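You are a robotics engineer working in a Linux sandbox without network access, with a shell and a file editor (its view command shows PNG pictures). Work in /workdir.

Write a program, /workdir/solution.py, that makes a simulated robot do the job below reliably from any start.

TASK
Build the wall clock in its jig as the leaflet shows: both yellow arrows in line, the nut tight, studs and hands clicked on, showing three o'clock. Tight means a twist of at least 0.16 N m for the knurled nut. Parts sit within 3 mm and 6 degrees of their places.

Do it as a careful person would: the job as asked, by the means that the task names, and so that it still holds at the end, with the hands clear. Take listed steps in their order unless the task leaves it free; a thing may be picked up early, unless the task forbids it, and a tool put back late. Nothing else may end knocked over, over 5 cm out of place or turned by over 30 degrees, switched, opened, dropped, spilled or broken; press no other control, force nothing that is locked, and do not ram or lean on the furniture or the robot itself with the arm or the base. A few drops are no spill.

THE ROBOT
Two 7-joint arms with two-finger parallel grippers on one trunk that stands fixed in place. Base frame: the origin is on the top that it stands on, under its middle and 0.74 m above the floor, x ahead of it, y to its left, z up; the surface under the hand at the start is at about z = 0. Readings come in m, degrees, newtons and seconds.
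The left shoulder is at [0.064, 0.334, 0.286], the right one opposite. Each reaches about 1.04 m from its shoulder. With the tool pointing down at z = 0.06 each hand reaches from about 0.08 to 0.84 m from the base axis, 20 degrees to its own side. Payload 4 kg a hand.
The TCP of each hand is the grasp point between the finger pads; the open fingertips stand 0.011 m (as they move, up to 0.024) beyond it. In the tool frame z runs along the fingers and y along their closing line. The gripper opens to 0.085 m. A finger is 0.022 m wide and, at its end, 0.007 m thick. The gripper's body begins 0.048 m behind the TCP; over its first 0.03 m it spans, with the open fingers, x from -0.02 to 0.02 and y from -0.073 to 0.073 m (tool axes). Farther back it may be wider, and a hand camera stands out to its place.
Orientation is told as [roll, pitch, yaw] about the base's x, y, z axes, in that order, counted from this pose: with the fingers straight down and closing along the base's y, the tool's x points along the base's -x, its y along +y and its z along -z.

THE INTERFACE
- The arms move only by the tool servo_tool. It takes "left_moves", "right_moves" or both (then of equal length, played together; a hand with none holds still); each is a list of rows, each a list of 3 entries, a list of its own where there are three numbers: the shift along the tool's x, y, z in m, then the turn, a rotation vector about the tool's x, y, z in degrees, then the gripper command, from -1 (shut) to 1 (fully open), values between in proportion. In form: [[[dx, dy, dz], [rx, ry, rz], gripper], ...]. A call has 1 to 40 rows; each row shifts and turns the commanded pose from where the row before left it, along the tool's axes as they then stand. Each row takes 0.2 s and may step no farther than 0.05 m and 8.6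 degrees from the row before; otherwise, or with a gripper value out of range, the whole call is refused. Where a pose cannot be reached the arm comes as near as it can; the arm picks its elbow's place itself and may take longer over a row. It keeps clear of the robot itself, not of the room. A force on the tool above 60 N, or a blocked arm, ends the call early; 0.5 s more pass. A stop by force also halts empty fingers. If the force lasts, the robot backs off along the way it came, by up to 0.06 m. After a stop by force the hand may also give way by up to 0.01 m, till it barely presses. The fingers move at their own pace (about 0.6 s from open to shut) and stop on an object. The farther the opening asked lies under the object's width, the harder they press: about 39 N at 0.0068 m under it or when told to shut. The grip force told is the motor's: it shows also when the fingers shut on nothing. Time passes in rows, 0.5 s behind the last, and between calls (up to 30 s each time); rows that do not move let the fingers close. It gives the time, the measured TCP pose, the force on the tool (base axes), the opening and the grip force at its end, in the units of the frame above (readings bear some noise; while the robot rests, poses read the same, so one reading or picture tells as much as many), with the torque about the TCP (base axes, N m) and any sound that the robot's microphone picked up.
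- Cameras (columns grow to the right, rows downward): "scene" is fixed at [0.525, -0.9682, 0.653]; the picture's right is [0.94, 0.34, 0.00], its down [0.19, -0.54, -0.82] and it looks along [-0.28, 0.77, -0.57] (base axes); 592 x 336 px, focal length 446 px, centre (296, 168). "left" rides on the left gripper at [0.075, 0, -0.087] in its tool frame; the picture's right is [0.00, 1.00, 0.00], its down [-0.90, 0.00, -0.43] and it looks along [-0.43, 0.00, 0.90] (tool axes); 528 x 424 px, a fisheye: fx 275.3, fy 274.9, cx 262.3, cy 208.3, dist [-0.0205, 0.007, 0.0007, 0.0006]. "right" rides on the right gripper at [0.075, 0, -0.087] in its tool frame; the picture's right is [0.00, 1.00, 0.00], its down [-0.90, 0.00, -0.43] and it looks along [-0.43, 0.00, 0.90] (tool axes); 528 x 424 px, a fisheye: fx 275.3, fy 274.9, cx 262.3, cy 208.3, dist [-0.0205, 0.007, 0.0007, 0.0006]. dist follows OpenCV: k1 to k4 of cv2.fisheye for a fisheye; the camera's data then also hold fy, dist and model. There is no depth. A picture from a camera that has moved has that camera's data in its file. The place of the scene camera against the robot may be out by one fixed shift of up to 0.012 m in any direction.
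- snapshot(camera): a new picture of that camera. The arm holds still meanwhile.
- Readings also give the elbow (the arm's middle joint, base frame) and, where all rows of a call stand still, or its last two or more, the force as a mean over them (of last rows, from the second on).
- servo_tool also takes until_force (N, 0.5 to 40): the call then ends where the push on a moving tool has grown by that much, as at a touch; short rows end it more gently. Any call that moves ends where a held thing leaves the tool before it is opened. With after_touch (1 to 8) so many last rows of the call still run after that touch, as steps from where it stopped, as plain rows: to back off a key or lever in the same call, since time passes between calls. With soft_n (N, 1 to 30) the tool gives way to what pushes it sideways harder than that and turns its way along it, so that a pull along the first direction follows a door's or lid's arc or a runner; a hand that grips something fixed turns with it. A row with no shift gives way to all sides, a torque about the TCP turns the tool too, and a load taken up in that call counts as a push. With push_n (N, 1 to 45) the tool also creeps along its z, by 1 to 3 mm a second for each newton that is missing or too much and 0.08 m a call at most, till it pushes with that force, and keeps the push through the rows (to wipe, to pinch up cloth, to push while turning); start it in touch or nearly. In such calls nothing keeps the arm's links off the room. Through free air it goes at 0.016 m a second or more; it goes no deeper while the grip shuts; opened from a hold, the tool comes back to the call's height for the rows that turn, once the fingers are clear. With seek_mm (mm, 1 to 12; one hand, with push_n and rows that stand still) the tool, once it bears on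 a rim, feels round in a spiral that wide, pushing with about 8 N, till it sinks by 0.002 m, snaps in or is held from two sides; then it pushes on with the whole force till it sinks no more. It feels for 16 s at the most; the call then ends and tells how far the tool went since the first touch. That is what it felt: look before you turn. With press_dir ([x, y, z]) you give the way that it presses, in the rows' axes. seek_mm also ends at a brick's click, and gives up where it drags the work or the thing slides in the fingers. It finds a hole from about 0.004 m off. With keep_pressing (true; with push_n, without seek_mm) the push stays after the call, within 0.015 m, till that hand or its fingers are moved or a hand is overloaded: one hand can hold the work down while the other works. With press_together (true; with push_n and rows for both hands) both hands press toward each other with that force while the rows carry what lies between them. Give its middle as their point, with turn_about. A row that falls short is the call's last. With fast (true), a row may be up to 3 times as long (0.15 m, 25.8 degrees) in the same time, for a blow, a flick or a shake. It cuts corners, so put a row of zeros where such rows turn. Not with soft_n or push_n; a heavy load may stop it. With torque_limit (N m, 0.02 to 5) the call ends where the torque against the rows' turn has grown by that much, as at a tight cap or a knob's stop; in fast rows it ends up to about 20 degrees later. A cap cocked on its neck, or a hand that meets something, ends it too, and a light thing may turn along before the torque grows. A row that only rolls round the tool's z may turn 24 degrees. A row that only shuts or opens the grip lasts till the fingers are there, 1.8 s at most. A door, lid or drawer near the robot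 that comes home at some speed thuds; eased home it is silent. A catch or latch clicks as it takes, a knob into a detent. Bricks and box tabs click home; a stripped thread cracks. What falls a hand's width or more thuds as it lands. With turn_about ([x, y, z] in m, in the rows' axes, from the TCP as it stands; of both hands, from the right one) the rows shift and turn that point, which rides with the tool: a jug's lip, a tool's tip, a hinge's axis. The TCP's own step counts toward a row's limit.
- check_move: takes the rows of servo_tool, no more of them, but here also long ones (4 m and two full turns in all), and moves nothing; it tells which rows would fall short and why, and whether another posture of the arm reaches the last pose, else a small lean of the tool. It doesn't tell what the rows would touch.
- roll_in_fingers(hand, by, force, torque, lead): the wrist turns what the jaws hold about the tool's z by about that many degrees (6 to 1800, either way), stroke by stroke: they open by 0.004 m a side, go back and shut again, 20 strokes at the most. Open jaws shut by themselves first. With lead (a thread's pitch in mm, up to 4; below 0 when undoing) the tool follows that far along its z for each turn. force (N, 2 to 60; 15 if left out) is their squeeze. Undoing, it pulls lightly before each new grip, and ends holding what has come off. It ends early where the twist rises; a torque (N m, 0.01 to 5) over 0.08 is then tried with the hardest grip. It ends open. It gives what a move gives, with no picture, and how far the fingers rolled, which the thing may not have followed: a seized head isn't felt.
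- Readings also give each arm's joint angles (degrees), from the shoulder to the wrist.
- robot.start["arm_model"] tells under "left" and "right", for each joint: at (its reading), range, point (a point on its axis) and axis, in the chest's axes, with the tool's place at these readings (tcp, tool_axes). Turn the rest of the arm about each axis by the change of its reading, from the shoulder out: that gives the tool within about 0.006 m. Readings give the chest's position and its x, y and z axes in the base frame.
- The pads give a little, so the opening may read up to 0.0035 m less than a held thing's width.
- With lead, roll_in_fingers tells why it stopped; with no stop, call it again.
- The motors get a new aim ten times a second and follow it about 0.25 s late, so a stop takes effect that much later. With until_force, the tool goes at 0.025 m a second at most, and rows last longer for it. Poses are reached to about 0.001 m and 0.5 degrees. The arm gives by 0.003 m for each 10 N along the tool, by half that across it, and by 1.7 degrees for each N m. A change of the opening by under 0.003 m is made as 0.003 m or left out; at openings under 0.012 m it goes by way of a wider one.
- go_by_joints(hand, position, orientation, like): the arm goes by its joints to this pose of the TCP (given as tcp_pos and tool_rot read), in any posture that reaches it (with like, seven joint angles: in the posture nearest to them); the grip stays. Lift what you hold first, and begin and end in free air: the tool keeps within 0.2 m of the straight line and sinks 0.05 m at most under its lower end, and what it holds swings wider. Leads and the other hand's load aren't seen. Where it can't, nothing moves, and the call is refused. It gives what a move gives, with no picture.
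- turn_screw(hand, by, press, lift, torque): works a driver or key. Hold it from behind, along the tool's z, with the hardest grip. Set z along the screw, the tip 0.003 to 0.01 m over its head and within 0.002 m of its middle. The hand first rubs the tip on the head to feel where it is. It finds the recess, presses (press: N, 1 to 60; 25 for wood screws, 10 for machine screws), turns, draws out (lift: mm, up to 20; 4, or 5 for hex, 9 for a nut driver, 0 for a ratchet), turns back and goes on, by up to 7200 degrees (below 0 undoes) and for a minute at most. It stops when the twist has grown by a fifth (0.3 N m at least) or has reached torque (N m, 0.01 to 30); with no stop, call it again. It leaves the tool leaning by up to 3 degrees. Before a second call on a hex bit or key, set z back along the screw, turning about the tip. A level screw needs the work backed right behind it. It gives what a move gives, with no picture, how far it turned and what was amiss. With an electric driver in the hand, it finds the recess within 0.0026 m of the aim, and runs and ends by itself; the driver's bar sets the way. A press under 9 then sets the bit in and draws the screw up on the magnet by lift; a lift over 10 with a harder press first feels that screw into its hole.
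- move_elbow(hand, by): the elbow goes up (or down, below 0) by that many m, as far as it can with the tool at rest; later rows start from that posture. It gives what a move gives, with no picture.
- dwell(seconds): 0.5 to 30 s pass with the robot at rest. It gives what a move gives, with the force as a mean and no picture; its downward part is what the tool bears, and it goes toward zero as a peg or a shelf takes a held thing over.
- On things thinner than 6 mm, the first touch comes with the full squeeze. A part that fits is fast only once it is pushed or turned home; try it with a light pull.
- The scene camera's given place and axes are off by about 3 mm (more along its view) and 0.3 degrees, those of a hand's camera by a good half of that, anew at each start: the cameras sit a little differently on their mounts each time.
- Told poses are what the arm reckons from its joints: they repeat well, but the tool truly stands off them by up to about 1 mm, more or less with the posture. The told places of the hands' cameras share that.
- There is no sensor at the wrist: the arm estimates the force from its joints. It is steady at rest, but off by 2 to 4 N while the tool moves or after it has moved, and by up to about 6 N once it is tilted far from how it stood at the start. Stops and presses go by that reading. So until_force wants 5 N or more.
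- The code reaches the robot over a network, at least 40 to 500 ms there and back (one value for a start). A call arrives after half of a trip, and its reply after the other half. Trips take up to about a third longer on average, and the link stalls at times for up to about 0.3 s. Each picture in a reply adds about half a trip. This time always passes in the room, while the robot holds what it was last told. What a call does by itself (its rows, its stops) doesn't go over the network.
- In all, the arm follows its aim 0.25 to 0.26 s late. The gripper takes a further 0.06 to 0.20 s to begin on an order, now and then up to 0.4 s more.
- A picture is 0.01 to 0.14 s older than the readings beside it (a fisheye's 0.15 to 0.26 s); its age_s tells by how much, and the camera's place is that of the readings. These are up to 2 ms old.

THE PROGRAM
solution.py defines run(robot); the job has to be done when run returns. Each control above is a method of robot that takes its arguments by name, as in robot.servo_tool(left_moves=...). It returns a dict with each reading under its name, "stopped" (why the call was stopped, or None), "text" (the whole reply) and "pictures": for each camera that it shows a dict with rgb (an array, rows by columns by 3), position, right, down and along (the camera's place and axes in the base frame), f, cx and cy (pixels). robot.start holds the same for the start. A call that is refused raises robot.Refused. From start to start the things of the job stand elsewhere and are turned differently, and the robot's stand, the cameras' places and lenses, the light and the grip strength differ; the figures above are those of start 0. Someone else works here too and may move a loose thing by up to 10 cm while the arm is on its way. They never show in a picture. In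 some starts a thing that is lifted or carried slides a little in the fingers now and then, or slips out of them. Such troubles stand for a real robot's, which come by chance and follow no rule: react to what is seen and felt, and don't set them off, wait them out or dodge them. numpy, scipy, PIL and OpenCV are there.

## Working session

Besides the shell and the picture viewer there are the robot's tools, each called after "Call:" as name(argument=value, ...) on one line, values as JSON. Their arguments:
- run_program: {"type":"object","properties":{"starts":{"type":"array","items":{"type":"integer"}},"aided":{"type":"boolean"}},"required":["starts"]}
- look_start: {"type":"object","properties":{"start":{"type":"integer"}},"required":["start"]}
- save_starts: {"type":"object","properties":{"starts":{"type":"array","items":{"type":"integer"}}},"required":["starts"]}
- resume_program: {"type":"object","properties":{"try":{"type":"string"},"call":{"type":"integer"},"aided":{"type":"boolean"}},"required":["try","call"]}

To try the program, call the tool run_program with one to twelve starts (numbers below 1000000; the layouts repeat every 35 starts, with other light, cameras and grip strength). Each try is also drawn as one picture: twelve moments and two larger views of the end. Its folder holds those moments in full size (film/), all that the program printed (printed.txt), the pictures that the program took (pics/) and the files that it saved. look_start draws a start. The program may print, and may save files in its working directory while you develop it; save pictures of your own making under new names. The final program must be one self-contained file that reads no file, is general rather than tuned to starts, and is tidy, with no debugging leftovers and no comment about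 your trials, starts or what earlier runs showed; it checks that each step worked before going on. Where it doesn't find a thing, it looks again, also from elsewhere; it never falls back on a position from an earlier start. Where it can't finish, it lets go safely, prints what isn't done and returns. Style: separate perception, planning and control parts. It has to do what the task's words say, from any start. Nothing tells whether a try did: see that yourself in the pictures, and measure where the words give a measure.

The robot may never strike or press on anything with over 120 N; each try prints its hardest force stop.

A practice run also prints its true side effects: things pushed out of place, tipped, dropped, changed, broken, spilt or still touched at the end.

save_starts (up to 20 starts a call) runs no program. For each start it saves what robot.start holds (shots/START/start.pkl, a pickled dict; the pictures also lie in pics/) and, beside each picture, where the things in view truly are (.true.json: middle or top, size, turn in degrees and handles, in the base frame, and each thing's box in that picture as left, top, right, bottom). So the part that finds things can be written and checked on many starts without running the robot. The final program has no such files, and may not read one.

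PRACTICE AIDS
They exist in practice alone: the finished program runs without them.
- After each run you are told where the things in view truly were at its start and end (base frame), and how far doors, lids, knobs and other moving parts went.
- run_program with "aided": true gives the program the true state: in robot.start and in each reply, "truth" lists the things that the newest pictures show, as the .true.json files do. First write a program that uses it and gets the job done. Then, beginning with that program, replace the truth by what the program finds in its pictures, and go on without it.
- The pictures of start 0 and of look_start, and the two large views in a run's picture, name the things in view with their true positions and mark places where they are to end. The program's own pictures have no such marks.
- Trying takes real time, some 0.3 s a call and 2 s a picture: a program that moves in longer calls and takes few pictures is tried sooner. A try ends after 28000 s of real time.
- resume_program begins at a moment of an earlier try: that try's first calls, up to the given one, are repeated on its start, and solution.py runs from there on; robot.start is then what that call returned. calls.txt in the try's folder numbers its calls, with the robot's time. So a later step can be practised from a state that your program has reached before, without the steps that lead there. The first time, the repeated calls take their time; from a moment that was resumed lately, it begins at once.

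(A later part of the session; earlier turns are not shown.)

```bash
cd /workdir && wc -l src/*.py && cat src/0*.py src/10_geometry.py src/20_models.py 2>/dev/null
```

```text
  265 src/10_geometry.py
  184 src/20_models.py
  173 src/30_camera.py
  232 src/40_finding.py
  217 src/50_scene.py
  263 src/60_kinematics.py
  319 src/65_grasps.py
  125 src/70_control.py
  135 src/80_crew.py
 1913 total
"""Builds the wall clock in its jig, in the order of the leaflet.

Parts of the program:
  geometry    poses and convex solids
  models      shapes of the parts, the fixtures and the robot's hand
  perception  cameras, outline fitting, finding things in pictures
  planning    arm kinematics, clearance, choice of grasps and routes
  control     moving the arms and feeling for contact
  the job     the leaflet's steps, each one checked and repeated if need be
"""
import functools
import itertools

import cv2
import numpy as np
from scipy.optimize import least_squares
from scipy.spatial.transform import Rotation

MM = 0.001
X, Y, Z = np.eye(3)


# ======================================================================================
# Geometry
# ======================================================================================

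def unit(v):
    v = np.asarray(v, float)
    return v / (np.linalg.norm(v, axis=-1, keepdims=True) + 1e-12)


def apart(a, b):
    """How far two places lie apart, seen from above."""
    return np.linalg.norm((np.asarray(a) - b)[..., :2], axis=-1)


def wrap(degrees):
    return (degrees + 180.0) % 360.0 - 180.0


def heading(v):
    return float(np.degrees(np.arctan2(v[1], v[0])))


def direction(degrees):
    return np.array([np.cos(np.radians(degrees)), np.sin(np.radians(degrees)), 0.0])


def angle_between(a, b):
    return float(np.degrees(np.arccos(np.clip(unit(a) @ unit(b), -1.0, 1.0))))


def turn(axis, degrees):
    return Rotation.from_rotvec(unit(axis) * degrees, degrees=True).as_matrix()


def turn_vector(rotation):
    """Rotation vector in degrees."""
    return Rotation.from_matrix(rotation).as_rotvec(degrees=True)


def shortest_turn(a, b):
    """The smallest rotation that takes direction a to direction b."""
    axis = np.cross(unit(a), unit(b))
    if np.linalg.norm(axis) < 1e-9:
        axis = np.cross(a, X if abs(unit(a)[0]) < 0.9 else Y)
    return turn(axis, angle_between(a, b))


def orthonormal(matrix):
    u, _, vt = np.linalg.svd(matrix)
    return u @ vt


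class Pose:
    """A rigid placement: position p and rotation R (its columns are the axes)."""

    def __init__(self, p=(0.0, 0.0, 0.0), R=None):
        self.p = np.array(p, float)
        self.R = np.eye(3) if R is None else np.array(R, float)

    @staticmethod
    def level(p, yaw):
        return Pose(p, turn(Z, yaw))

    def __matmul__(self, other):
        return Pose(self.p + self.R @ other.p, self.R @ other.R)

    def inverse(self):
        return Pose(-self.R.T @ self.p, self.R.T)

    def apply(self, points):
        return np.asarray(points, float) @ self.R.T + self.p

    def local(self, points):
        return (np.asarray(points, float) - self.p) @ self.R

    def shifted(self, offset):
        return Pose(self.p + offset, self.R)

    def raised(self, height):
        return self.shifted(Z * height)

    def turned(self, rotation, about=None):
        about = self.p if about is None else about
        return Pose(about + rotation @ (self.p - about), rotation @ self.R)

    def nudged(self, move):
        """Shifted by the first three numbers (m) and turned by the last three (radians)."""
        return Pose(self.p + move[:3], Rotation.from_rotvec(move[3:]).as_matrix() @ self.R)

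    def toward(self, other, share):
        """The pose that lies this share of the straight way to another."""
        swing = Rotation.from_rotvec(turn_vector(other.R @ self.R.T) * share, degrees=True)
        return Pose(self.p + (other.p - self.p) * share, swing.as_matrix() @ self.R)

    def gap(self, other):
        """Distance (m) and angle (degrees) to another pose."""
        return (float(np.linalg.norm(other.p - self.p)),
                float(np.linalg.norm(turn_vector(other.R @ self.R.T))))

    @property
    def axis(self):
        return self.R[:, 2]

    @property
    def yaw(self):
        return heading(self.R[:, 0])

    @property
    def tilt(self):
        return angle_between(self.axis, Z)


class Prism:
    """A convex polygon (anticlockwise, in mm) drawn out from height low to high (mm)."""

    def __init__(self, corners, low, high, tone=None):
        self.corners = np.array(corners, float) * MM
        self.low, self.high, self.tone = low * MM, high * MM, tone
        self.sides = np.roll(self.corners, -1, 0) - self.corners
        self.normals = unit(self.sides[:, ::-1] * [1.0, -1.0])
        self.offsets = (self.normals * self.corners).sum(1)
        self.planes = np.vstack([np.c_[self.normals, np.zeros(len(self.normals))], Z, -Z])
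        self.levels = np.r_[self.offsets, self.high, -self.low]

    def vertices(self):
        return np.vstack([np.c_[self.corners, np.full(len(self.corners), z)] for z in (self.low, self.high)])

    def distance(self, points):
        """Distance of points from the surface, below zero inside."""
        side = (points[..., :2] @ self.normals.T - self.offsets).max(-1)
        cap = np.maximum(points[..., 2] - self.high, self.low - points[..., 2])
        return np.where((side > 0) & (cap > 0), np.hypot(side, cap), np.maximum(side, cap))

    def skin(self, spacing):
        """Points about so many mm apart on the surface of the bounding box."""
        low, high = self.vertices().min(0), self.vertices().max(0)
        ticks = [np.linspace(a, b, int((b - a) / MM / spacing) + 2) for a, b in zip(low, high)]
        grid = np.stack(np.meshgrid(*ticks), -1).reshape(-1, 3)
        return grid[((grid == low) | (grid == high)).any(1)]

    def crossing(self, eye, points, grow=0.0):
        """Where the lines from the eye through the points enter and leave (the points lie at 1)."""
        room = self.levels + grow - self.planes @ eye
        rate = (points - eye) @ self.planes.T
        at = room / np.where(np.abs(rate) < 1e-12, 1e-12, rate)
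        return np.where(rate < 0, at, 0.0).max(1), np.where(rate >= 0, at, np.inf).min(1)


def box(x, y, z, tone=None):
    return Prism([(x[0], y[0]), (x[1], y[0]), (x[1], y[1]), (x[0], y[1])], z[0], z[1], tone)


def circle(radius, centre=(0.0, 0.0), sides=24):
    angles = np.arange(sides) * 2 * np.pi / sides
    return np.c_[np.cos(angles), np.sin(angles)] * radius / np.cos(np.pi / sides) + centre


def cylinder(radius, z, centre=(0.0, 0.0), tone=None, sides=24):
    return Prism(circle(radius, centre, sides), z[0], z[1], tone)


def spaced_along(starts, ends, spacing):
    """Evenly spaced points on segments: the points, their tangents and their segments' numbers."""
    counts = np.maximum(1, np.round(np.linalg.norm(ends - starts, axis=1) / spacing)).astype(int)
    owner = np.repeat(np.arange(len(starts)), counts)
    share = (np.arange(counts.sum()) - np.repeat(np.cumsum(counts) - counts, counts) + 0.5) / counts[owner]
    return starts[owner] + (ends - starts)[owner] * share[:, None], unit(ends - starts)[owner], owner


class Shape:
    """Solids with flat marks (polygon in mm, height in mm, +1 or -1 for the side it faces) and holes for studs."""

    def __init__(self, solids, marks=(), holes=(), spacing=1.5, creases=False):
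        self.solids, self.holes = list(solids), np.reshape(holes, (-1, 2)) * MM
        self.spacing, self.creases = spacing, creases
        marks = [*marks, *[(circle(3.3, hole, 16)[::-1], solids[0].high / MM, 1) for hole in holes]]
        points, tangents, faces, owners = [], [], [], []

        def add(starts, ends, first, second, owner):
            spots, along, segment = spaced_along(starts, ends, spacing * MM)
            points.append(spots)
            tangents.append(along)
            faces.append(np.stack([first[segment], second[segment]], 1))
            owners.append(np.full(len(spots), owner))

        for number, solid in enumerate(self.solids):
            count = len(solid.corners)
            bottom, top = solid.vertices().reshape(2, count, 3)
            side, up = solid.planes[:count], np.tile(Z, (count, 1))
            add(top, np.roll(top, -1, 0), up, side, number)
            add(np.roll(bottom, -1, 0), bottom, -up, side, number)
            add(top, bottom, side, np.roll(side, 1, 0), number)
        for polygon, height, facing in marks:
            ring = np.c_[polygon, np.full(len(polygon), height)][::facing] * MM
            up = np.tile(Z * facing, (len(ring), 1))
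            add(ring, np.roll(ring, -1, 0), up, -up, -1)
        self.points, self.tangents = np.vstack(points), np.vstack(tangents)
        self.faces, self.owners = np.vstack(faces), np.concatenate(owners)
        self.low, self.high = self.vertices().min(0), self.vertices().max(0)

    def vertices(self):
        return np.vstack([solid.vertices() for solid in self.solids])

    def distance(self, points):
        return np.min([solid.distance(points) for solid in self.solids], 0)

    def in_hole(self, points):
        return (np.linalg.norm(points[:, None, :2] - self.holes, axis=2) < 5 * MM).any(1) & (points[:, 2] > 0)

    def top_under(self, points):
        """The height of the highest top face that lies under each point, or just above it."""
        tops = np.zeros(len(points))
        for solid in self.solids:
            over = (points[:, :2] @ solid.normals.T < solid.offsets).all(1) & (points[:, 2] > solid.high - 4 * MM)
            tops[over] = np.maximum(tops[over], solid.high)
        return np.where(self.in_hole(points), 0.0, tops)

    def hides(self, eye, points, grow=0.0):
        hidden = np.zeros(len(points), bool)
        for solid in self.solids:
            enter, leave = solid.crossing(eye, points, grow)
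            hidden |= (enter < leave) & (enter < 1.0)
        return hidden

    def outline(self, pose, eye):
        """Edge points seen from the eye, with tangents that keep the shape or its better lit face on the left."""
        eye = pose.local(eye)
        first, second = (np.einsum("ijk,ik->ij", self.faces, eye - self.points) > 0).T
        seen = np.where(self.owners < 0, first, first != second)
        if self.creases:
            light = self.faces @ pose.R[2]
            crease = first & second & (np.abs(light[:, 0] - light[:, 1]) > 0.4) & (self.owners == 0)
            seen, first = seen | crease, np.where(crease, light[:, 0] > light[:, 1], first)
        index = np.flatnonzero(seen)
        points, owners = self.points[index], self.owners[index]
        keep = np.ones(len(index), bool)
        tones = np.array([solid.tone for solid in self.solids] + [None], object)[owners]
        for number, solid in enumerate(self.solids):
            enter, leave = solid.crossing(eye, points, 0.05 * MM)
            alike = (tones == solid.tone) & (solid.tone is not None)
            keep &= ~((owners != number) & (enter < leave) & ((enter < 0.997) | alike))
        index = index[keep]
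        return pose.apply(self.points[index]), self.tangents[index] @ pose.R.T * np.where(first[index], 1, -1)[:, None]


# ======================================================================================
# Models (sizes in mm; every shape has z up and x toward its arrow, hanger or tip)
# ======================================================================================

POCKET_FLOOR, DISC_LEVEL, SHAFT_TOP = 40.0, 52.0, 91.0
MOVEMENT_HEIGHT = 16.0
DISC_RADIUS, DISC_THICKNESS = 90.0, 14.0
HOUR_RING, ARROW_RING = 74.0, 55.0
PEG_RING = [80.1 * direction(angle)[:2] for angle in range(0, 360, 60)]
HOUR_SPOTS = {hour: HOUR_RING * direction(-30.0 * hour) for hour in range(1, 13)}
RACK_SPOTS = [(x, y) for x in (-42, 0, 42) for y in (-63, -21, 21, 63)]
WASHER_PEGS = [(-40, 52), (-40, 0), (-40, -52)]
HAND_PEGS = [(3, 39), (45, 39)]

JIG = Shape([cylinder(90, (0, 5.2), sides=48), box((-51.5, 51.5), (-51.5, 51.5), (6, POCKET_FLOOR)),
             box((51, 124), (-19.7, 19.7), (0, 38.6)),
             *[box(x, y, (POCKET_FLOOR, 47)) for x, y in [
                 ((-34, -31), (-31, 31)), ((-31, 31), (-34, -31)), ((-31, 31), (31, 34)),
                 ((31, 34), (-31, -14)), ((31, 34), (14, 31))]],
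             box((-11, 11), (89, 111), (0, 3)), box((-11, 11), (-111, -89), (0, 3)),
             *[cylinder(5.75, (6, 52), spot, sides=16) for spot in PEG_RING]],
            marks=[([(98.9, -13.8), (120.8, 0), (98.9, 13.8)], 39.3, 1),
                   ([(95.3, -18), (123.3, -18), (123.3, 18), (95.3, 18)], 39.1, 1)], spacing=3)
TRAY = Shape([box((-65, 65), (-75, 75), (0, 8)), box((-8, 58), (-2, 6), (8, 18)),
              *[cylinder(8, (8, 18), spot, sides=16) for spot in WASHER_PEGS],
              *[cylinder(4, (18, 24), spot, sides=12) for spot in WASHER_PEGS],
              *[cylinder(5, (8, 18), spot, sides=12) for spot in HAND_PEGS]], spacing=3)
RACK = Shape([box((-57, 57), (-78, 78), (0, 12))], holes=RACK_SPOTS, spacing=3)
PEDESTAL = Shape([cylinder(60, (0, 50))], spacing=10)
LEAFLET = Shape([box((0, 1), (-202.5, 202.5), (22, 312))], spacing=8)
LEAFLET_LEAN = 30.0

# Room that the arms keep out of: the table, the leaflet's stand, and all behind it or far beside it.
TABLE = Shape([box((-2000, 2000), (-2000, 2000), (-100, 0))], spacing=5000)
LEAFLET_STAND = Shape([box((-3, 200), (-210, 210), (18, 320))], spacing=5000)
SURROUNDINGS = Shape([box((222, 900), (-2000, 2000), (0, 2000)), box((-2000, 2000), (735, 1500), (0, 2000))],
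                     spacing=5000)
UNSEEN = Shape([box((200, 2000), (-2000, 2000), (0, 300))], spacing=5000)

MOVEMENT = Shape([Prism([(27.8, -26.3), (27.8, 26.3), (26.3, 27.8), (-26.3, 27.8), (-27.8, 26.3), (-27.8, -26.3),
                         (-26.3, -27.8), (26.3, -27.8)], 1.2, 15.2), box((28, 46), (-10, 10), (3, 4.5)),
                  cylinder(5, (MOVEMENT_HEIGHT, 35), sides=16), cylinder(3.1, (35, 43.5), sides=12),
                  cylinder(1.4, (43.5, 51), sides=8)])
DISC = Shape([cylinder(DISC_RADIUS, (0, DISC_THICKNESS), sides=72)], holes=[spot[:2] for spot in HOUR_SPOTS.values()],
             spacing=1.3)
RUBBER_WASHER = Shape([cylinder(13, (0, 2))], marks=[(circle(5.5)[::-1], 2, 1)])
STEEL_WASHER = Shape([cylinder(11.4, (0, 1.6))], marks=[(circle(5.3)[::-1], 1.6, 1)])
NUT = Shape([cylinder(11.7, (0, 7))], marks=[(circle(4.8)[::-1], 7, 1)])
PIN = [cylinder(2.9, (-5, 0), tone="one", sides=12), cylinder(1.9, (-6.5, -5), tone="one", sides=8)]
GOLD_STUD = Shape([cylinder(8.8, (0, 9), tone="one"), *PIN], spacing=1)
WHITE_STUD = Shape([cylinder(5.9, (0, 9), tone="one"), *PIN], spacing=1, creases=True)


def clock_hand(length, shoulder, half_width):
    blade = [(5, -3.1), (shoulder, -half_width), (length, 0), (shoulder, half_width), (5, 3.1)]
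    return Shape([cylinder(7, (0, 7), tone="one"), Prism(blade, 0, 1.5, "one")])


HOUR_HAND = clock_hand(47, 33, 5.6)
MINUTE_HAND = clock_hand(66, 46, 4.1)


def ramp(value, nil, full):
    return np.clip((value - nil) / (full - nil), 0.0, 1.0)


def whiteness(colour):
    return colour.min(-1)


def yellowness(colour):
    return 0.4 * (colour[..., 1] - colour[..., 2])


def redness(colour):
    return 0.4 * (colour[..., 0] - colour[..., 1])


def is_grey(colour):
    return ramp(colour.max(-1) - colour.min(-1), 0.58, 0.40)


def is_brass(colour):
    return ramp(colour @ [-1.0, 2.0, -1.0], 0.25, 0.45) * ramp(colour @ [1.0, -1.0, 0.0], -0.2, 0.0)


def is_red(colour):
    return ramp(colour @ [1.0, -1.0, 0.0], 0.55, 0.85) * ramp(colour @ [0.0, 1.0, -1.0], -0.4, -0.1)


class Finish:
    """How a surface looks. Of a colour (log of r, g, b), the tint rises toward it and the hue is 1 on it."""

    def __init__(self, tint=None, hue=None):
        self.tint, self.hue = tint, hue


PLAIN, METAL, WHITE = Finish(), Finish(None, is_grey), Finish(whiteness, is_grey)
BRASS, RED = Finish(yellowness, is_brass), Finish(redness, is_red)


class Kind:
    """A sort of part; least_score is how well pictures must bear it out."""

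    def __init__(self, name, shape, count, finish, least_score, spins=False, two_sided=False):
        self.name, self.shape, self.count, self.finish, self.least_score = name, shape, count, finish, least_score
        self.spins, self.two_sided = spins, two_sided
        self.middle = (shape.low + np.minimum(shape.high, [1.0, 1.0, MOVEMENT_HEIGHT * MM])) / 2
        self.radius = float(np.linalg.norm(shape.vertices() - self.middle, axis=1).max())
        self.feet = np.vstack([shape.points, shape.points * [0.6, 0.6, 1.0]])

    def turn_between(self, pose, other):
        """The angle between two poses, as far as it shows on such a part."""
        angle = angle_between(pose.axis, other.axis) if self.spins else pose.gap(other)[1]
        return min(angle, 180.0 - angle) if self.two_sided else angle


MOVEMENT_KIND = Kind("movement", MOVEMENT, 1, PLAIN, 0.38)
DISC_KIND = Kind("disc", DISC, 1, PLAIN, 0.55)
RUBBER_KIND = Kind("rubber washer", RUBBER_WASHER, 1, RED, 0.42, spins=True, two_sided=True)
STEEL_KIND = Kind("steel washer", STEEL_WASHER, 1, METAL, 0.48, spins=True, two_sided=True)
NUT_KIND = Kind("knurled nut", NUT, 1, BRASS, 0.33, spins=True, two_sided=True)
GOLD_KIND = Kind("gold stud", GOLD_STUD, 4, BRASS, 0.38, spins=True)
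WHITE_KIND = Kind("white stud", WHITE_STUD, 8, WHITE, 0.36, spins=True)
HOUR_KIND = Kind("hour hand", HOUR_HAND, 1, WHITE, 0.48)
MINUTE_KIND = Kind("minute hand", MINUTE_HAND, 1, WHITE, 0.5)
STUD_KINDS, HAND_KINDS, WASHER_KINDS = [GOLD_KIND, WHITE_KIND], [MINUTE_KIND, HOUR_KIND], [RUBBER_KIND, STEEL_KIND]
SMALL_KINDS = [MOVEMENT_KIND, *HAND_KINDS, NUT_KIND, *WASHER_KINDS, *STUD_KINDS]

# The robot's hand, in its tool frame.
DOWN = np.diag([-1.0, 1.0, -1.0])
FULL_OPENING = 0.085
PAD_HALF_WIDTH = 0.011
MOUNT = Pose([0.075, 0, -0.0873], orthonormal(np.array([[0, 1, 0], [-0.903, 0, -0.4297], [-0.4297, 0, 0.903]]).T))
FISHEYE_FIELD = 1.02
CLEAR_EDGE = 0.15


def fingertip(opening):
    """How far the fingertips stand beyond the TCP."""
    return float(np.interp(opening / MM, [0, 12, 20, 30, 45, 60, 72, 85], [23.8, 24.1, 24.0, 23.3, 21.5, 18.8, 15.4, 10.9])) * MM


def finger_solids(opening, inner=0.0, outer=0.0):
    """Pads and knuckles; the pads are grown toward each other and sideways by so many mm."""
    gap, tip = opening / 2 / MM, fingertip(opening) / MM
    solids = []
    for side in (-1, 1):
        for half_width, (near, far), z in [(11 + outer, (-inner, 7.5 + outer), (tip - 37.5, tip)),
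                                           (16 + outer, (0, 18 + outer), (tip - 45, tip - 35)),
                                           (20 + outer, (-8, 32 + outer), (tip - 62, tip - 45))]:
            solids.append(box((-half_width, half_width), sorted([side * (gap + near), side * (gap + far)]), z))
    return solids


def palm_solids(opening, margin=0.0):
    half_span = max(66.0, opening / 2 / MM + 32)
    blocks = [((-20, 20), (-half_span, half_span), (-100, fingertip(opening) / MM - 62)),
              ((-32, 32), (-40, 40), (-100, -70)), ((-42, 42), (-43, 43), (-170, -100)),
              ((40, 102), (-22, 22), (-122, -80)), ((-62, -35), (-28, 28), (-122, -85)),
              ((40, 86), (-46, 46), (-168, -138))]
    return [box(*[(low - margin, high + margin) for low, high in block]) for block in blocks]


def hand_outline(opening):
    """What of the own hand hides things from its camera."""
    palm = box((-22, 22), (-75, 75), (-100, fingertip(opening) / MM - 62))
    return Shape([*finger_solids(opening, 0.8, 1.0), palm], spacing=50)


def upright(points, radius):
    """A round bar between two points (m), as a shape with its pose."""
    low, high = np.array(points, float)
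    length = np.linalg.norm(high - low) / MM
    return Shape([cylinder(radius, (0, length), sides=8)], spacing=500), Pose(low, shortest_turn(Z, high - low))


# What stands on the table as part of the robot's trunk: the mast and the arms' feet.
TRUNK = [(Shape([cylinder(49, (0, 42), sides=16), cylinder(28, (42, 90), sides=8),
                 box((-122, 72), (-32, 32), (88, 127))], spacing=500), Pose()),
         upright([(0.02, 0, 0.11), (-0.1, 0, 0.6)], 24),
         upright([(0.06, 0.33, 0), (0.06, 0.33, 0.2)], 52), upright([(0.06, -0.33, 0), (0.06, -0.33, 0.2)], 52)]
```

```bash
cd /workdir && cat src/30_camera.py src/40_finding.py
```

```text
# ======================================================================================
# Perception: cameras and outline fitting
# ======================================================================================

class View:
    """One picture with the camera that took it (camera axes: right, down, along)."""

    def __init__(self, picture, camera=None, tool=None, opening=None):
        axes = np.array([picture["right"], picture["down"], picture["along"]], float)
        self.camera = camera or Pose(picture["position"], orthonormal(axes.T))
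        self.tool, self.opening = tool, opening
        self.focal = np.array([picture["f"], picture.get("fy", picture["f"])], float)
        self.centre = np.array([picture["cx"], picture["cy"]], float) - 0.5
        self.fisheye = np.array(picture["dist"], float) if picture.get("model") == "fisheye" else None
        self.rgb = cv2.GaussianBlur(np.asarray(picture["rgb"], np.float32) / 255.0, (0, 0), 0.6)
        self.size = np.array(self.rgb.shape[1::-1])
        self.screens = [] if tool is None else [(hand_outline(opening), tool)]

    def _stretch(self, angle):
        return 1.0 + np.polyval(np.r_[self.fisheye[::-1], 0.0], angle * angle)

    def project(self, points):
        q = self.camera.local(points)
        if self.fisheye is None:
            return q[..., :2] / np.maximum(q[..., 2:], 1e-6) * self.focal + self.centre
        off_axis = np.hypot(q[..., 0], q[..., 1]) + 1e-12
        angle = np.arctan2(off_axis, q[..., 2])
        return q[..., :2] * (angle * self._stretch(angle) / off_axis)[..., None] * self.focal + self.centre

    def ray(self, pixels):
        m = (np.asarray(pixels, float) - self.centre) / self.focal
        if self.fisheye is None:
            return unit(np.concatenate([m, np.ones_like(m[..., :1])], -1)) @ self.camera.R.T
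        angle = bent = np.hypot(m[..., 0], m[..., 1]) + 1e-12
        for _ in range(4):
            angle = bent / self._stretch(angle)
        q = np.concatenate([m * (np.sin(angle) / bent)[..., None], np.cos(angle)[..., None]], -1)
        return q @ self.camera.R.T

    def at_height(self, pixels, height):
        ray = self.ray(pixels)
        return self.camera.p + ray * ((height - self.camera.p[2]) / np.minimum(ray[..., 2], -1e-3))[..., None]

    def pixel_size(self, point):
        """Metres that one pixel covers at a point."""
        return float(np.linalg.norm(point - self.camera.p) / self.focal[0])

    def frames(self, pixels, border=4):
        inside = ((pixels > border) & (pixels < self.size - 1 - border)).all(-1)
        if self.fisheye is not None:
            inside &= np.linalg.norm((pixels - self.centre) / self.focal, axis=-1) < FISHEYE_FIELD
        return inside

    def shows(self, points, screens=()):
        """Which points lie in the picture and behind neither the own hand nor a screen."""
        seen = self.frames(self.project(points))
        for shape, pose in [*self.screens, *screens]:
            seen &= ~shape.hides(pose.local(self.camera.p), pose.local(points))
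        return seen

    def sample(self, pixels, image=None):
        spots = np.asarray(pixels, np.float32)
        image = self.rgb if image is None else image
        flat = spots.reshape(-1, 2)
        grid = np.resize(flat, ((len(flat) + 999) // 1000, 1000, 2))
        values = cv2.remap(image, grid, None, cv2.INTER_LINEAR, borderMode=cv2.BORDER_REPLICATE)
        return values.reshape(-1, *image.shape[2:])[:len(flat)].reshape(spots.shape[:-1] + image.shape[2:])


class Edges:
    """A shape's outline at a pose, matched against the colour steps of one picture."""

    def __init__(self, view, shape, pose, reach, screens=(), tint=None):
        points, tangents = shape.outline(pose, view.camera.p)
        seen = view.shows(points, screens) if len(points) else np.zeros(0, bool)
        self.view, self.points, tangents = view, points[seen], tangents[seen]
        if not seen.any():
            self.offsets = self.strength = np.zeros(0)
            self.gradient = np.zeros((0, 3))
            return
        self.pixels = view.project(self.points)
        motion = np.stack([view.project(self.points + axis * 1e-5) - self.pixels for axis in (X, Y, Z)], -1) / 1e-5
        along = unit(np.einsum("ijk,ik->ij", motion, tangents))
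        self.normals = along[:, ::-1] * [-1.0, 1.0]
        self.gradient = np.einsum("ijk,ij->ik", motion, self.normals)
        self._search(along, reach, tint)

    def _search(self, along, reach, tint):
        steps = np.arange(-reach - 1.5, reach + 1.51, 0.5)
        spots = self.pixels[:, None] + steps[:, None] * self.normals[:, None]
        profile = sum(self.view.sample(spots + side * along[:, None]) for side in (-0.7, 0.7)) / 2
        mean = profile.mean(1, keepdims=True)
        step = (profile[:, :-4] - profile[:, 4:]) / (np.linalg.norm(mean, axis=-1, keepdims=True) + 0.12)
        shade = (step * unit(mean)).sum(-1)
        hue = np.linalg.norm(step - shade[..., None] * unit(mean), axis=-1)
        strength = np.hypot(shade, 3.0 * hue)
        if tint is not None:
            tinge = tint(np.log(profile + 0.05))
            strength *= np.clip((tinge[:, :-4] - tinge[:, 4:]) / (0.15 * strength + 1e-6), 0.0, 1.0)
        before, here, after = strength[:, :-2], strength[:, 1:-1], strength[:, 2:]
        places = steps[3:-3]
        level = np.linalg.norm(profile[:, 1:-5] + profile[:, 5:-1], axis=-1) / 2 + 0.12
        merit = here / level * np.exp(-(places / reach) ** 2) * ((here >= before) & (here > after))
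        pick = np.arange(len(merit)), merit.argmax(1)
        bend = np.minimum(before[pick] - 2 * here[pick] + after[pick], -1e-9)
        self.offsets = places[pick[1]] + 0.25 * np.clip((before[pick] - after[pick]) / bend, -1, 1)
        self.strength = here[pick] * (merit[pick] > 0)

    def weights(self, tolerance):
        return np.minimum(self.strength / CLEAR_EDGE, 1.0) ** 2 / (1.0 + (self.offsets / tolerance) ** 2) ** 2

    def rows(self, centre):
        """How the offsets change with a shift of the shape and a turn about the centre."""
        return np.c_[self.gradient, np.cross(self.points - centre, self.gradient)]

    def agreement(self):
        """For each point, how well a clear edge lies on it (0 to 1)."""
        return np.minimum(self.strength / CLEAR_EDGE, 1.0) * np.exp(-0.5 * (self.offsets / 0.7) ** 2)


class Fit:
    """A fitted pose, the share of its outline that the pictures bear out, and the length seen (mm)."""

    def __init__(self, pose, score, length=0.0):
        self.pose, self.score, self.length = pose, score, length


def fit_outline(shape, guess, views, shift=(5, 5, 0.5), swing=(0.1, 0.1, 10), axes=None,
                reaches=(5, 3, 2, 1.5, 1.5), screens=(), tint=None):
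    """Moves a shape from a guess until its outline lies on the pictures' edges.

    shift (mm) and swing (degrees) tell how far the guess may be off along and about the axes.
    """
    axes = np.eye(3) if axes is None else axes
    prior = np.zeros((6, 6))
    prior[:3, :3] = axes @ np.diag((np.array(shift, float) * MM) ** -2) @ axes.T
    prior[3:, 3:] = axes @ np.diag(np.radians(swing) ** -2) @ axes.T
    pose = guess
    for reach in reaches:
        drift = np.r_[pose.p - guess.p, np.radians(turn_vector(pose.R @ guess.R.T))]
        normal, pull = prior.copy(), -prior @ drift
        for view in views:
            edges = Edges(view, shape, pose, reach, screens, tint)
            rows, weights = edges.rows(pose.p), edges.weights(0.6 * reach)
            normal += rows.T @ (rows * weights[:, None])
            pull += rows.T @ (weights * edges.offsets)
        pose = pose.nudged(np.linalg.solve(normal, pull))
    agreement = np.concatenate([Edges(view, shape, pose, 1.5, screens, tint).agreement() for view in views])
    return Fit(pose, float(agreement.mean()) if len(agreement) else 0.0, len(agreement) * shape.spacing)


def fit_mount(views, shape, pose):
    """The camera's true place on the hand, from pictures of a fixture at several turns of the wrist."""
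    mount = views[0].tool.inverse() @ views[0].camera
    spread = np.r_[[2 * MM] * 3, np.radians([0.2] * 3), 0.02, 0.02, 0.01 * MM, 1e-5, 1e-5, 0.1]
    drift = np.zeros(12)
    for reach in (6, 4, 3, 2, 1.5, 1.5, 1.5):
        normal = np.diag(spread ** -2)
        pull = -normal @ drift
        for view in views:
            edges = Edges(view, shape, pose, reach)
            rows = np.c_[-edges.rows(view.camera.p) @ np.kron(np.eye(2), view.tool.R), edges.rows(pose.p)]
            weights = edges.weights(0.6 * reach) * 0.3
            normal += rows.T @ (rows * weights[:, None])
            pull += rows.T @ (weights * edges.offsets)
        move = np.linalg.solve(normal, pull)
        drift += move
        mount, pose = mount.nudged(move[:6]), pose.nudged(move[6:])
        for view in views:
            view.camera = view.tool @ mount
    return mount, pose


# ======================================================================================
# Perception: finding things
# ======================================================================================

COMPASS = np.array([direction(angle) for angle in range(0, 360, 45)])


def edge_field(colour, finish, blur):
    """Edges beside a hue as complex numbers of size 0 to 1: up the tint, or with doubled angle for any step."""
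    rise_y, rise_x = np.gradient(finish.tint(colour) if finish.tint else colour, axis=(0, 1))
    field = rise_x + 1j * rise_y
    if not finish.tint:
        field = (field ** 2).sum(-1)
        field /= np.sqrt(np.abs(field)) + 1e-9
    size = np.abs(field).astype(np.float32)
    field /= np.sqrt(size ** 2 + (0.7 * cv2.dilate(size, np.ones((7, 7), np.uint8))) ** 2 + 0.04 ** 2) / 1.22
    if finish.hue:
        field *= cv2.dilate(cv2.blur(finish.hue(colour).astype(np.float32), (2, 2)), np.ones((5, 5), np.uint8))
    return cv2.GaussianBlur(np.dstack([field.real, field.imag]).astype(np.float32), (0, 0), blur)


def edge_template(inward, finish):
    """What the edge field holds on an outline with these inward normals."""
    angles = np.arctan2(inward[:, 1], inward[:, 0]) * (1 if finish.tint else 2)
    return np.c_[np.cos(angles), np.sin(angles)]


def correlate(field, offsets, template, low, high):
    """For the cells from low to high: how well an edge field bears out an outline at these offsets from them."""
    cells = np.round(offsets).astype(int)
    first, last = cells.min(0), cells.max(0)
    kernel = np.zeros((*(last - first + 1)[::-1], 2), np.float32)
    np.add.at(kernel, tuple((cells - first).T[::-1]), template / len(cells))
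    shift = np.c_[np.eye(2), -(low + first)]
    window = cv2.warpAffine(field, shift, tuple(map(int, high - low + last - first + 1)), flags=cv2.INTER_NEAREST)
    return cv2.matchTemplate(window, kernel, cv2.TM_CCORR)


class Plan:
    """A picture redrawn as if seen from straight above a level plane."""

    def __init__(self, view, centre, span, screens=()):
        self.view = view
        self.cell = float(np.clip(view.pixel_size(centre) * 1.1, 1 * MM, 2 * MM))
        ticks = np.arange(-span, span, self.cell)
        self.points = np.stack(np.meshgrid(centre[0] + ticks, centre[1] + ticks, centre[2:]), -1)[:, :, 0]
        coarse = self.points[::4, ::4]
        shown = view.shows(coarse.reshape(-1, 3), screens).reshape(coarse.shape[:2]).astype(np.uint8)
        shown = cv2.resize(shown, self.points.shape[1::-1], interpolation=cv2.INTER_NEAREST)
        self.shown = cv2.erode(shown, np.ones((5, 5), np.uint8))
        self.colour = np.log(view.sample(view.project(self.points)) + 0.05)

    def matches(self, shape, middle, rotations, finish=PLAIN, count=1):
        """The best places for a shape's outline from above, with the shape's given point on the plane."""
        field = edge_field(self.colour, finish, 0.8) * self.shown[..., None]
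        best, which = np.full(self.shown.shape, -1.0), np.zeros(self.shown.shape, int)
        for number, rotation in enumerate(rotations):
            points, tangents = shape.outline(Pose(-rotation @ middle, rotation), Z * 50.0)
            keep = (np.abs(tangents[:, 2]) < 0.9) & (np.abs(points[:, 2]) < 0.012)
            score = correlate(field, points[keep, :2] / self.cell, edge_template(np.cross(Z, tangents[keep]), finish),
                              np.zeros(2), np.array(best.shape[::-1]) - 1)
            which[score > best] = number
            best = np.maximum(best, score)
        peaks = np.argwhere((best == cv2.dilate(best, np.ones((9, 9), np.uint8))) & (best > 0.1))
        peaks = sorted(map(tuple, peaks), key=lambda cell: -best[cell])[:count]
        return [Fit(Pose(self.points[cell] - rotations[which[cell]] @ middle, rotations[which[cell]]),
                    float(best[cell])) for cell in peaks]


def find_fixture(view, shape, level, screens):
    """The best place for a jig, tray or rack in a picture from high up; level is the height of its top."""
    plan = Plan(view, view.at_height(view.centre - [0, 40], level), 0.42, screens)
    fits = [fit_outline(shape, match.pose, [view], (5, 5, 0.1), (0.1, 0.1, 4), screens=screens)
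            for match in plan.matches(shape, Z * level, yaws(5), count=4)]
    return max((fit for fit in fits if view.shows(fit.pose.apply(shape.points), screens).mean() > 0.8),
               key=lambda fit: fit.score, default=Fit(Pose(), 0.0))


def find_leaflet(view, jig):
    """The best place for the white sheet that leans back behind the jig."""
    guesses = [jig @ Pose([ahead, aside, 0.0], turn(Y, LEAFLET_LEAN))
               for ahead in np.arange(0.14, 0.32, 0.02) for aside in np.arange(-0.12, 0.13, 0.03)]
    fits = [fit_outline(LEAFLET, guess, [view], (15, 20, 0.1), (0.1, 0.1, 3), jig.R, (10, 6, 3, 2), tint=whiteness)
            for guess in guesses]
    return max(fits, key=lambda fit: fit.score * fit.length)


def measure_disc(views, rough, screens=()):
    """The disc near a rough pose, turned to its yellow arrow; the score is nil if no arrow shows."""
    depth = 6 if len(views) > 1 else 0.1
    pose = fit_outline(DISC, rough, views, (8, 8, depth), (0.1, 0.1, 0.1), reaches=(10, 6, 3), screens=screens).pose
    angles = np.arange(0.0, 360.0, 2.0)
    ring = pose.apply([(ARROW_RING * direction(angle) + DISC_THICKNESS * Z) * MM for angle in angles])
    yellow = np.zeros(len(angles))
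    for view in views:
        colour = np.log(view.sample(view.project(ring)) + 0.05)
        tinge = colour[:, :2].min(1) - colour[:, 2]
        yellow = np.maximum(yellow, (tinge - max(0.0, np.median(tinge))) * view.shows(ring, screens))
    yellow = sum(np.roll(yellow, step) for step in range(-2, 3)) / 5
    if yellow.max() < 0.22:
        return Fit(pose, 0.0)
    pose = pose @ Pose.level(np.zeros(3), angles[yellow.argmax()])
    return fit_outline(DISC, pose, views, (3, 3, depth), (0.1, 0.1, 3), screens=screens)


def find_disc(view, screens):
    """The best place for the disc, on its pedestal or on the table, in a picture from high up."""
    top = Z * DISC_THICKNESS * MM
    plans = [Plan(view, view.at_height(view.centre - [0, 40], level + top[2]), 0.42, screens)
             for level in (PEDESTAL.high[2], 0.0)]
    fits = [measure_disc([view], match.pose, screens)
            for plan in plans for match in plan.matches(DISC, top, [np.eye(3)], count=2)]
    return max(fits, key=lambda fit: fit.score, default=Fit(Pose(), 0.0))


def yaws(step, rotation=np.eye(3)):
    return [turn(Z, yaw) @ rotation for yaw in np.arange(0.0, 360.0, step)]


def usual_rests(kind):
    """The ways in which a part most often lies."""
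    if kind.two_sided:
        return [np.eye(3)]
    if kind.spins:
        return [np.eye(3), *yaws(30, turn(Y, 90)), *(yaws(45, turn(Y, 45)) if kind is GOLD_KIND else [])]
    return yaws(6) + ([] if kind is MOVEMENT_KIND else yaws(6, turn(X, 90)))


def all_rests(kind, seen):
    """The ways in which a part may lie whose outline from above looks as with the given rotation."""
    if kind.spins:
        tilts = np.arange(0, 91 if kind.two_sided else 181, 15)
        return [rotation for tilt in tilts
                for rotation in yaws(360.0 / max(1, round(20 * np.sin(np.radians(tilt)))), turn(Y, tilt))]
    if kind is MOVEMENT_KIND:
        return [turn(Z, yaw) @ seen for yaw in (-4, 0, 4, 86, 90, 94, 176, 180, 184, 266, 270, 274)]
    return [turn(Z, heading(seen[:, 0]) + back + yaw) @ turn(Y, pitch) @ turn(X, roll)
            for back in (0, 180) for yaw in (-8, -4, 0, 4, 8) for pitch in (-40, -25, -12, 0, 12, 25, 40)
            for roll in (0, 45, -45, 90, -90, 180)]


def is_level(rotation):
    """Whether a part stands, lies on its side or is upside down, rather than leaning."""
    return np.abs(rotation[2]).max() > 0.9999 or abs(rotation[2, 2]) < 0.01


class CloseLook:
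    """Pictures of one place from close by, in which parts are recognised and measured."""

    def __init__(self, views, supports):
        self.views, self.supports = views, supports
        self.field = functools.lru_cache(maxsize=None)(
            lambda view, finish, blur: edge_field(np.log(view.rgb + 0.05), finish, blur))

    @staticmethod
    def _outline(view, kind, pose):
        """Points on a part's outline, their pixels, and the inward normals there."""
        points, tangents = kind.shape.outline(pose, view.camera.p)
        pixels = view.project(points)
        return points, pixels, unit(view.project(points + tangents * 1e-5) - pixels)[:, ::-1] * [1.0, -1.0]

    def judge(self, kind, pose):
        """How well the pictures bear out a part at a pose (up to 1), and the length of its outline in sight."""
        agreement, hue, sides, total = [], [], [], 0
        for view in self.views:
            points, pixels, inward = self._outline(view, kind, pose)
            shown = view.shows(points + unit(view.camera.p - points) * 2 * MM, self.supports)
            total, pixels, inward = total + len(points), pixels[shown], inward[shown]
            if not shown.any():
                return Fit(pose, 0.0)
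            edges = view.sample(pixels, self.field(view, kind.finish, 0.6))
            agreement.append((edges * edge_template(inward, kind.finish)).sum(1))
            hue.append(kind.finish.hue(np.log(view.sample(pixels + 2.2 * inward) + 0.05)) if kind.finish.hue else [1])
            sides.append(inward)
        agreement, sides = np.concatenate(agreement), np.vstack(sides)
        facing = np.maximum(0.0, sides @ COMPASS[:, :2].T) ** 2
        weakest_sides = np.sort(agreement @ facing / (facing.sum(0) + 1.0))[:3]
        score = (agreement.mean() + weakest_sides.mean()) / 2 * ramp(np.concatenate(hue).mean(), 0.2, 0.6)
        return Fit(pose, max(0.0, float(score * ramp(len(agreement) / total, 0.3, 0.55))),
                   len(agreement) * kind.shape.spacing / len(self.views))

    def _candidates(self, kind, spot, rotations):
        """Rough poses, the best first, for a part whose middle lies near the first line of sight to a spot."""
        sight = shortest_turn(Z, self.views[0].camera.p - spot)
        across = np.arange(-1.0, 1.01, 0.125) * max(0.008, 0.3 * kind.radius)
        places = spot + np.stack(np.meshgrid(across, across, np.arange(-16, 17) * MM), -1).reshape(-1, 3) @ sight.T
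        scores = np.zeros((len(rotations), len(places)), np.float32)
        for view in self.views:
            field, centre = self.field(view, kind.finish, 1.0), view.project(spot)
            cells = np.round(np.clip(view.project(places), centre - 60, centre + 60)).astype(int)
            low, high = cells.min(0), cells.max(0)
            for row, rotation in zip(scores, rotations):
                _, pixels, inward = self._outline(view, kind, Pose(spot - rotation @ kind.middle, rotation))
                match = correlate(field, pixels - centre, edge_template(inward, kind.finish), low, high)
                row += match[tuple((cells - low).T[::-1])] * len(pixels) ** 0.4
        return [Pose(places[scores[i].argmax()] - rotations[i] @ kind.middle, rotations[i])
                for i in np.argsort(-scores.max(1))]

    def refine(self, kind, pose):
        tip = 0.1 if is_level(pose.R) else 8.0
        return fit_outline(kind.shape, pose, self.views, (2, 2, 3), (tip, tip, 12), reaches=(3, 2.5, 2, 1.5, 1.5),
                           screens=self.supports, tint=kind.finish.tint).pose

    def merit(self, kind, fit):
        """How much of the pictures a fit explains; less if the part would hover, topple or stand on its head."""
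        feet = fit.pose.apply(kind.feet)
        for shape, pose in self.supports:
            feet = feet[~shape.in_hole(pose.local(feet))]
        if not len(feet):
            return 0.0
        gaps = np.min([feet[:, 2]] + [shape.distance(pose.local(feet)) for shape, pose in self.supports], 0)
        contacts = feet[gaps < max(gaps.min(), 0.0) + 1.5 * MM] - fit.pose.apply(kind.shape.points.mean(0))
        overhang = (contacts @ COMPASS.T).min(0).max()
        return (fit.score ** 3 * fit.length * (0.45 + 0.55 * np.exp(-(gaps.min() / (3 * MM)) ** 2))
                * (1.0 - 0.4 * ramp(overhang, 1 * MM, 3 * MM)) * (1.0 if is_level(fit.pose.R) else 0.92)
                * (0.8 if fit.pose.tilt > 125 and not kind.two_sided else 1.0))

    def recognise(self, kind, rough):
        """The pose of a part that best explains the pictures near a rough one."""
        poses = self._candidates(kind, rough.apply(kind.middle), all_rests(kind, rough.R))
        if self.judge(kind, poses[0]).score < 0.5 * kind.least_score:
            return Fit(rough, 0.0)
        chosen = []
        for group in ([pose for pose in poses if is_level(pose.R)], [pose for pose in poses if not is_level(pose.R)]):
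            distinct = []
            for pose in group:
                if len(distinct) < 4 and all(kind.turn_between(pose, other) > 25 for other in distinct):
                    distinct.append(pose)
            chosen += distinct
        return max((self.judge(kind, self.refine(kind, pose)) for pose in chosen), key=lambda fit: self.merit(kind, fit))
```

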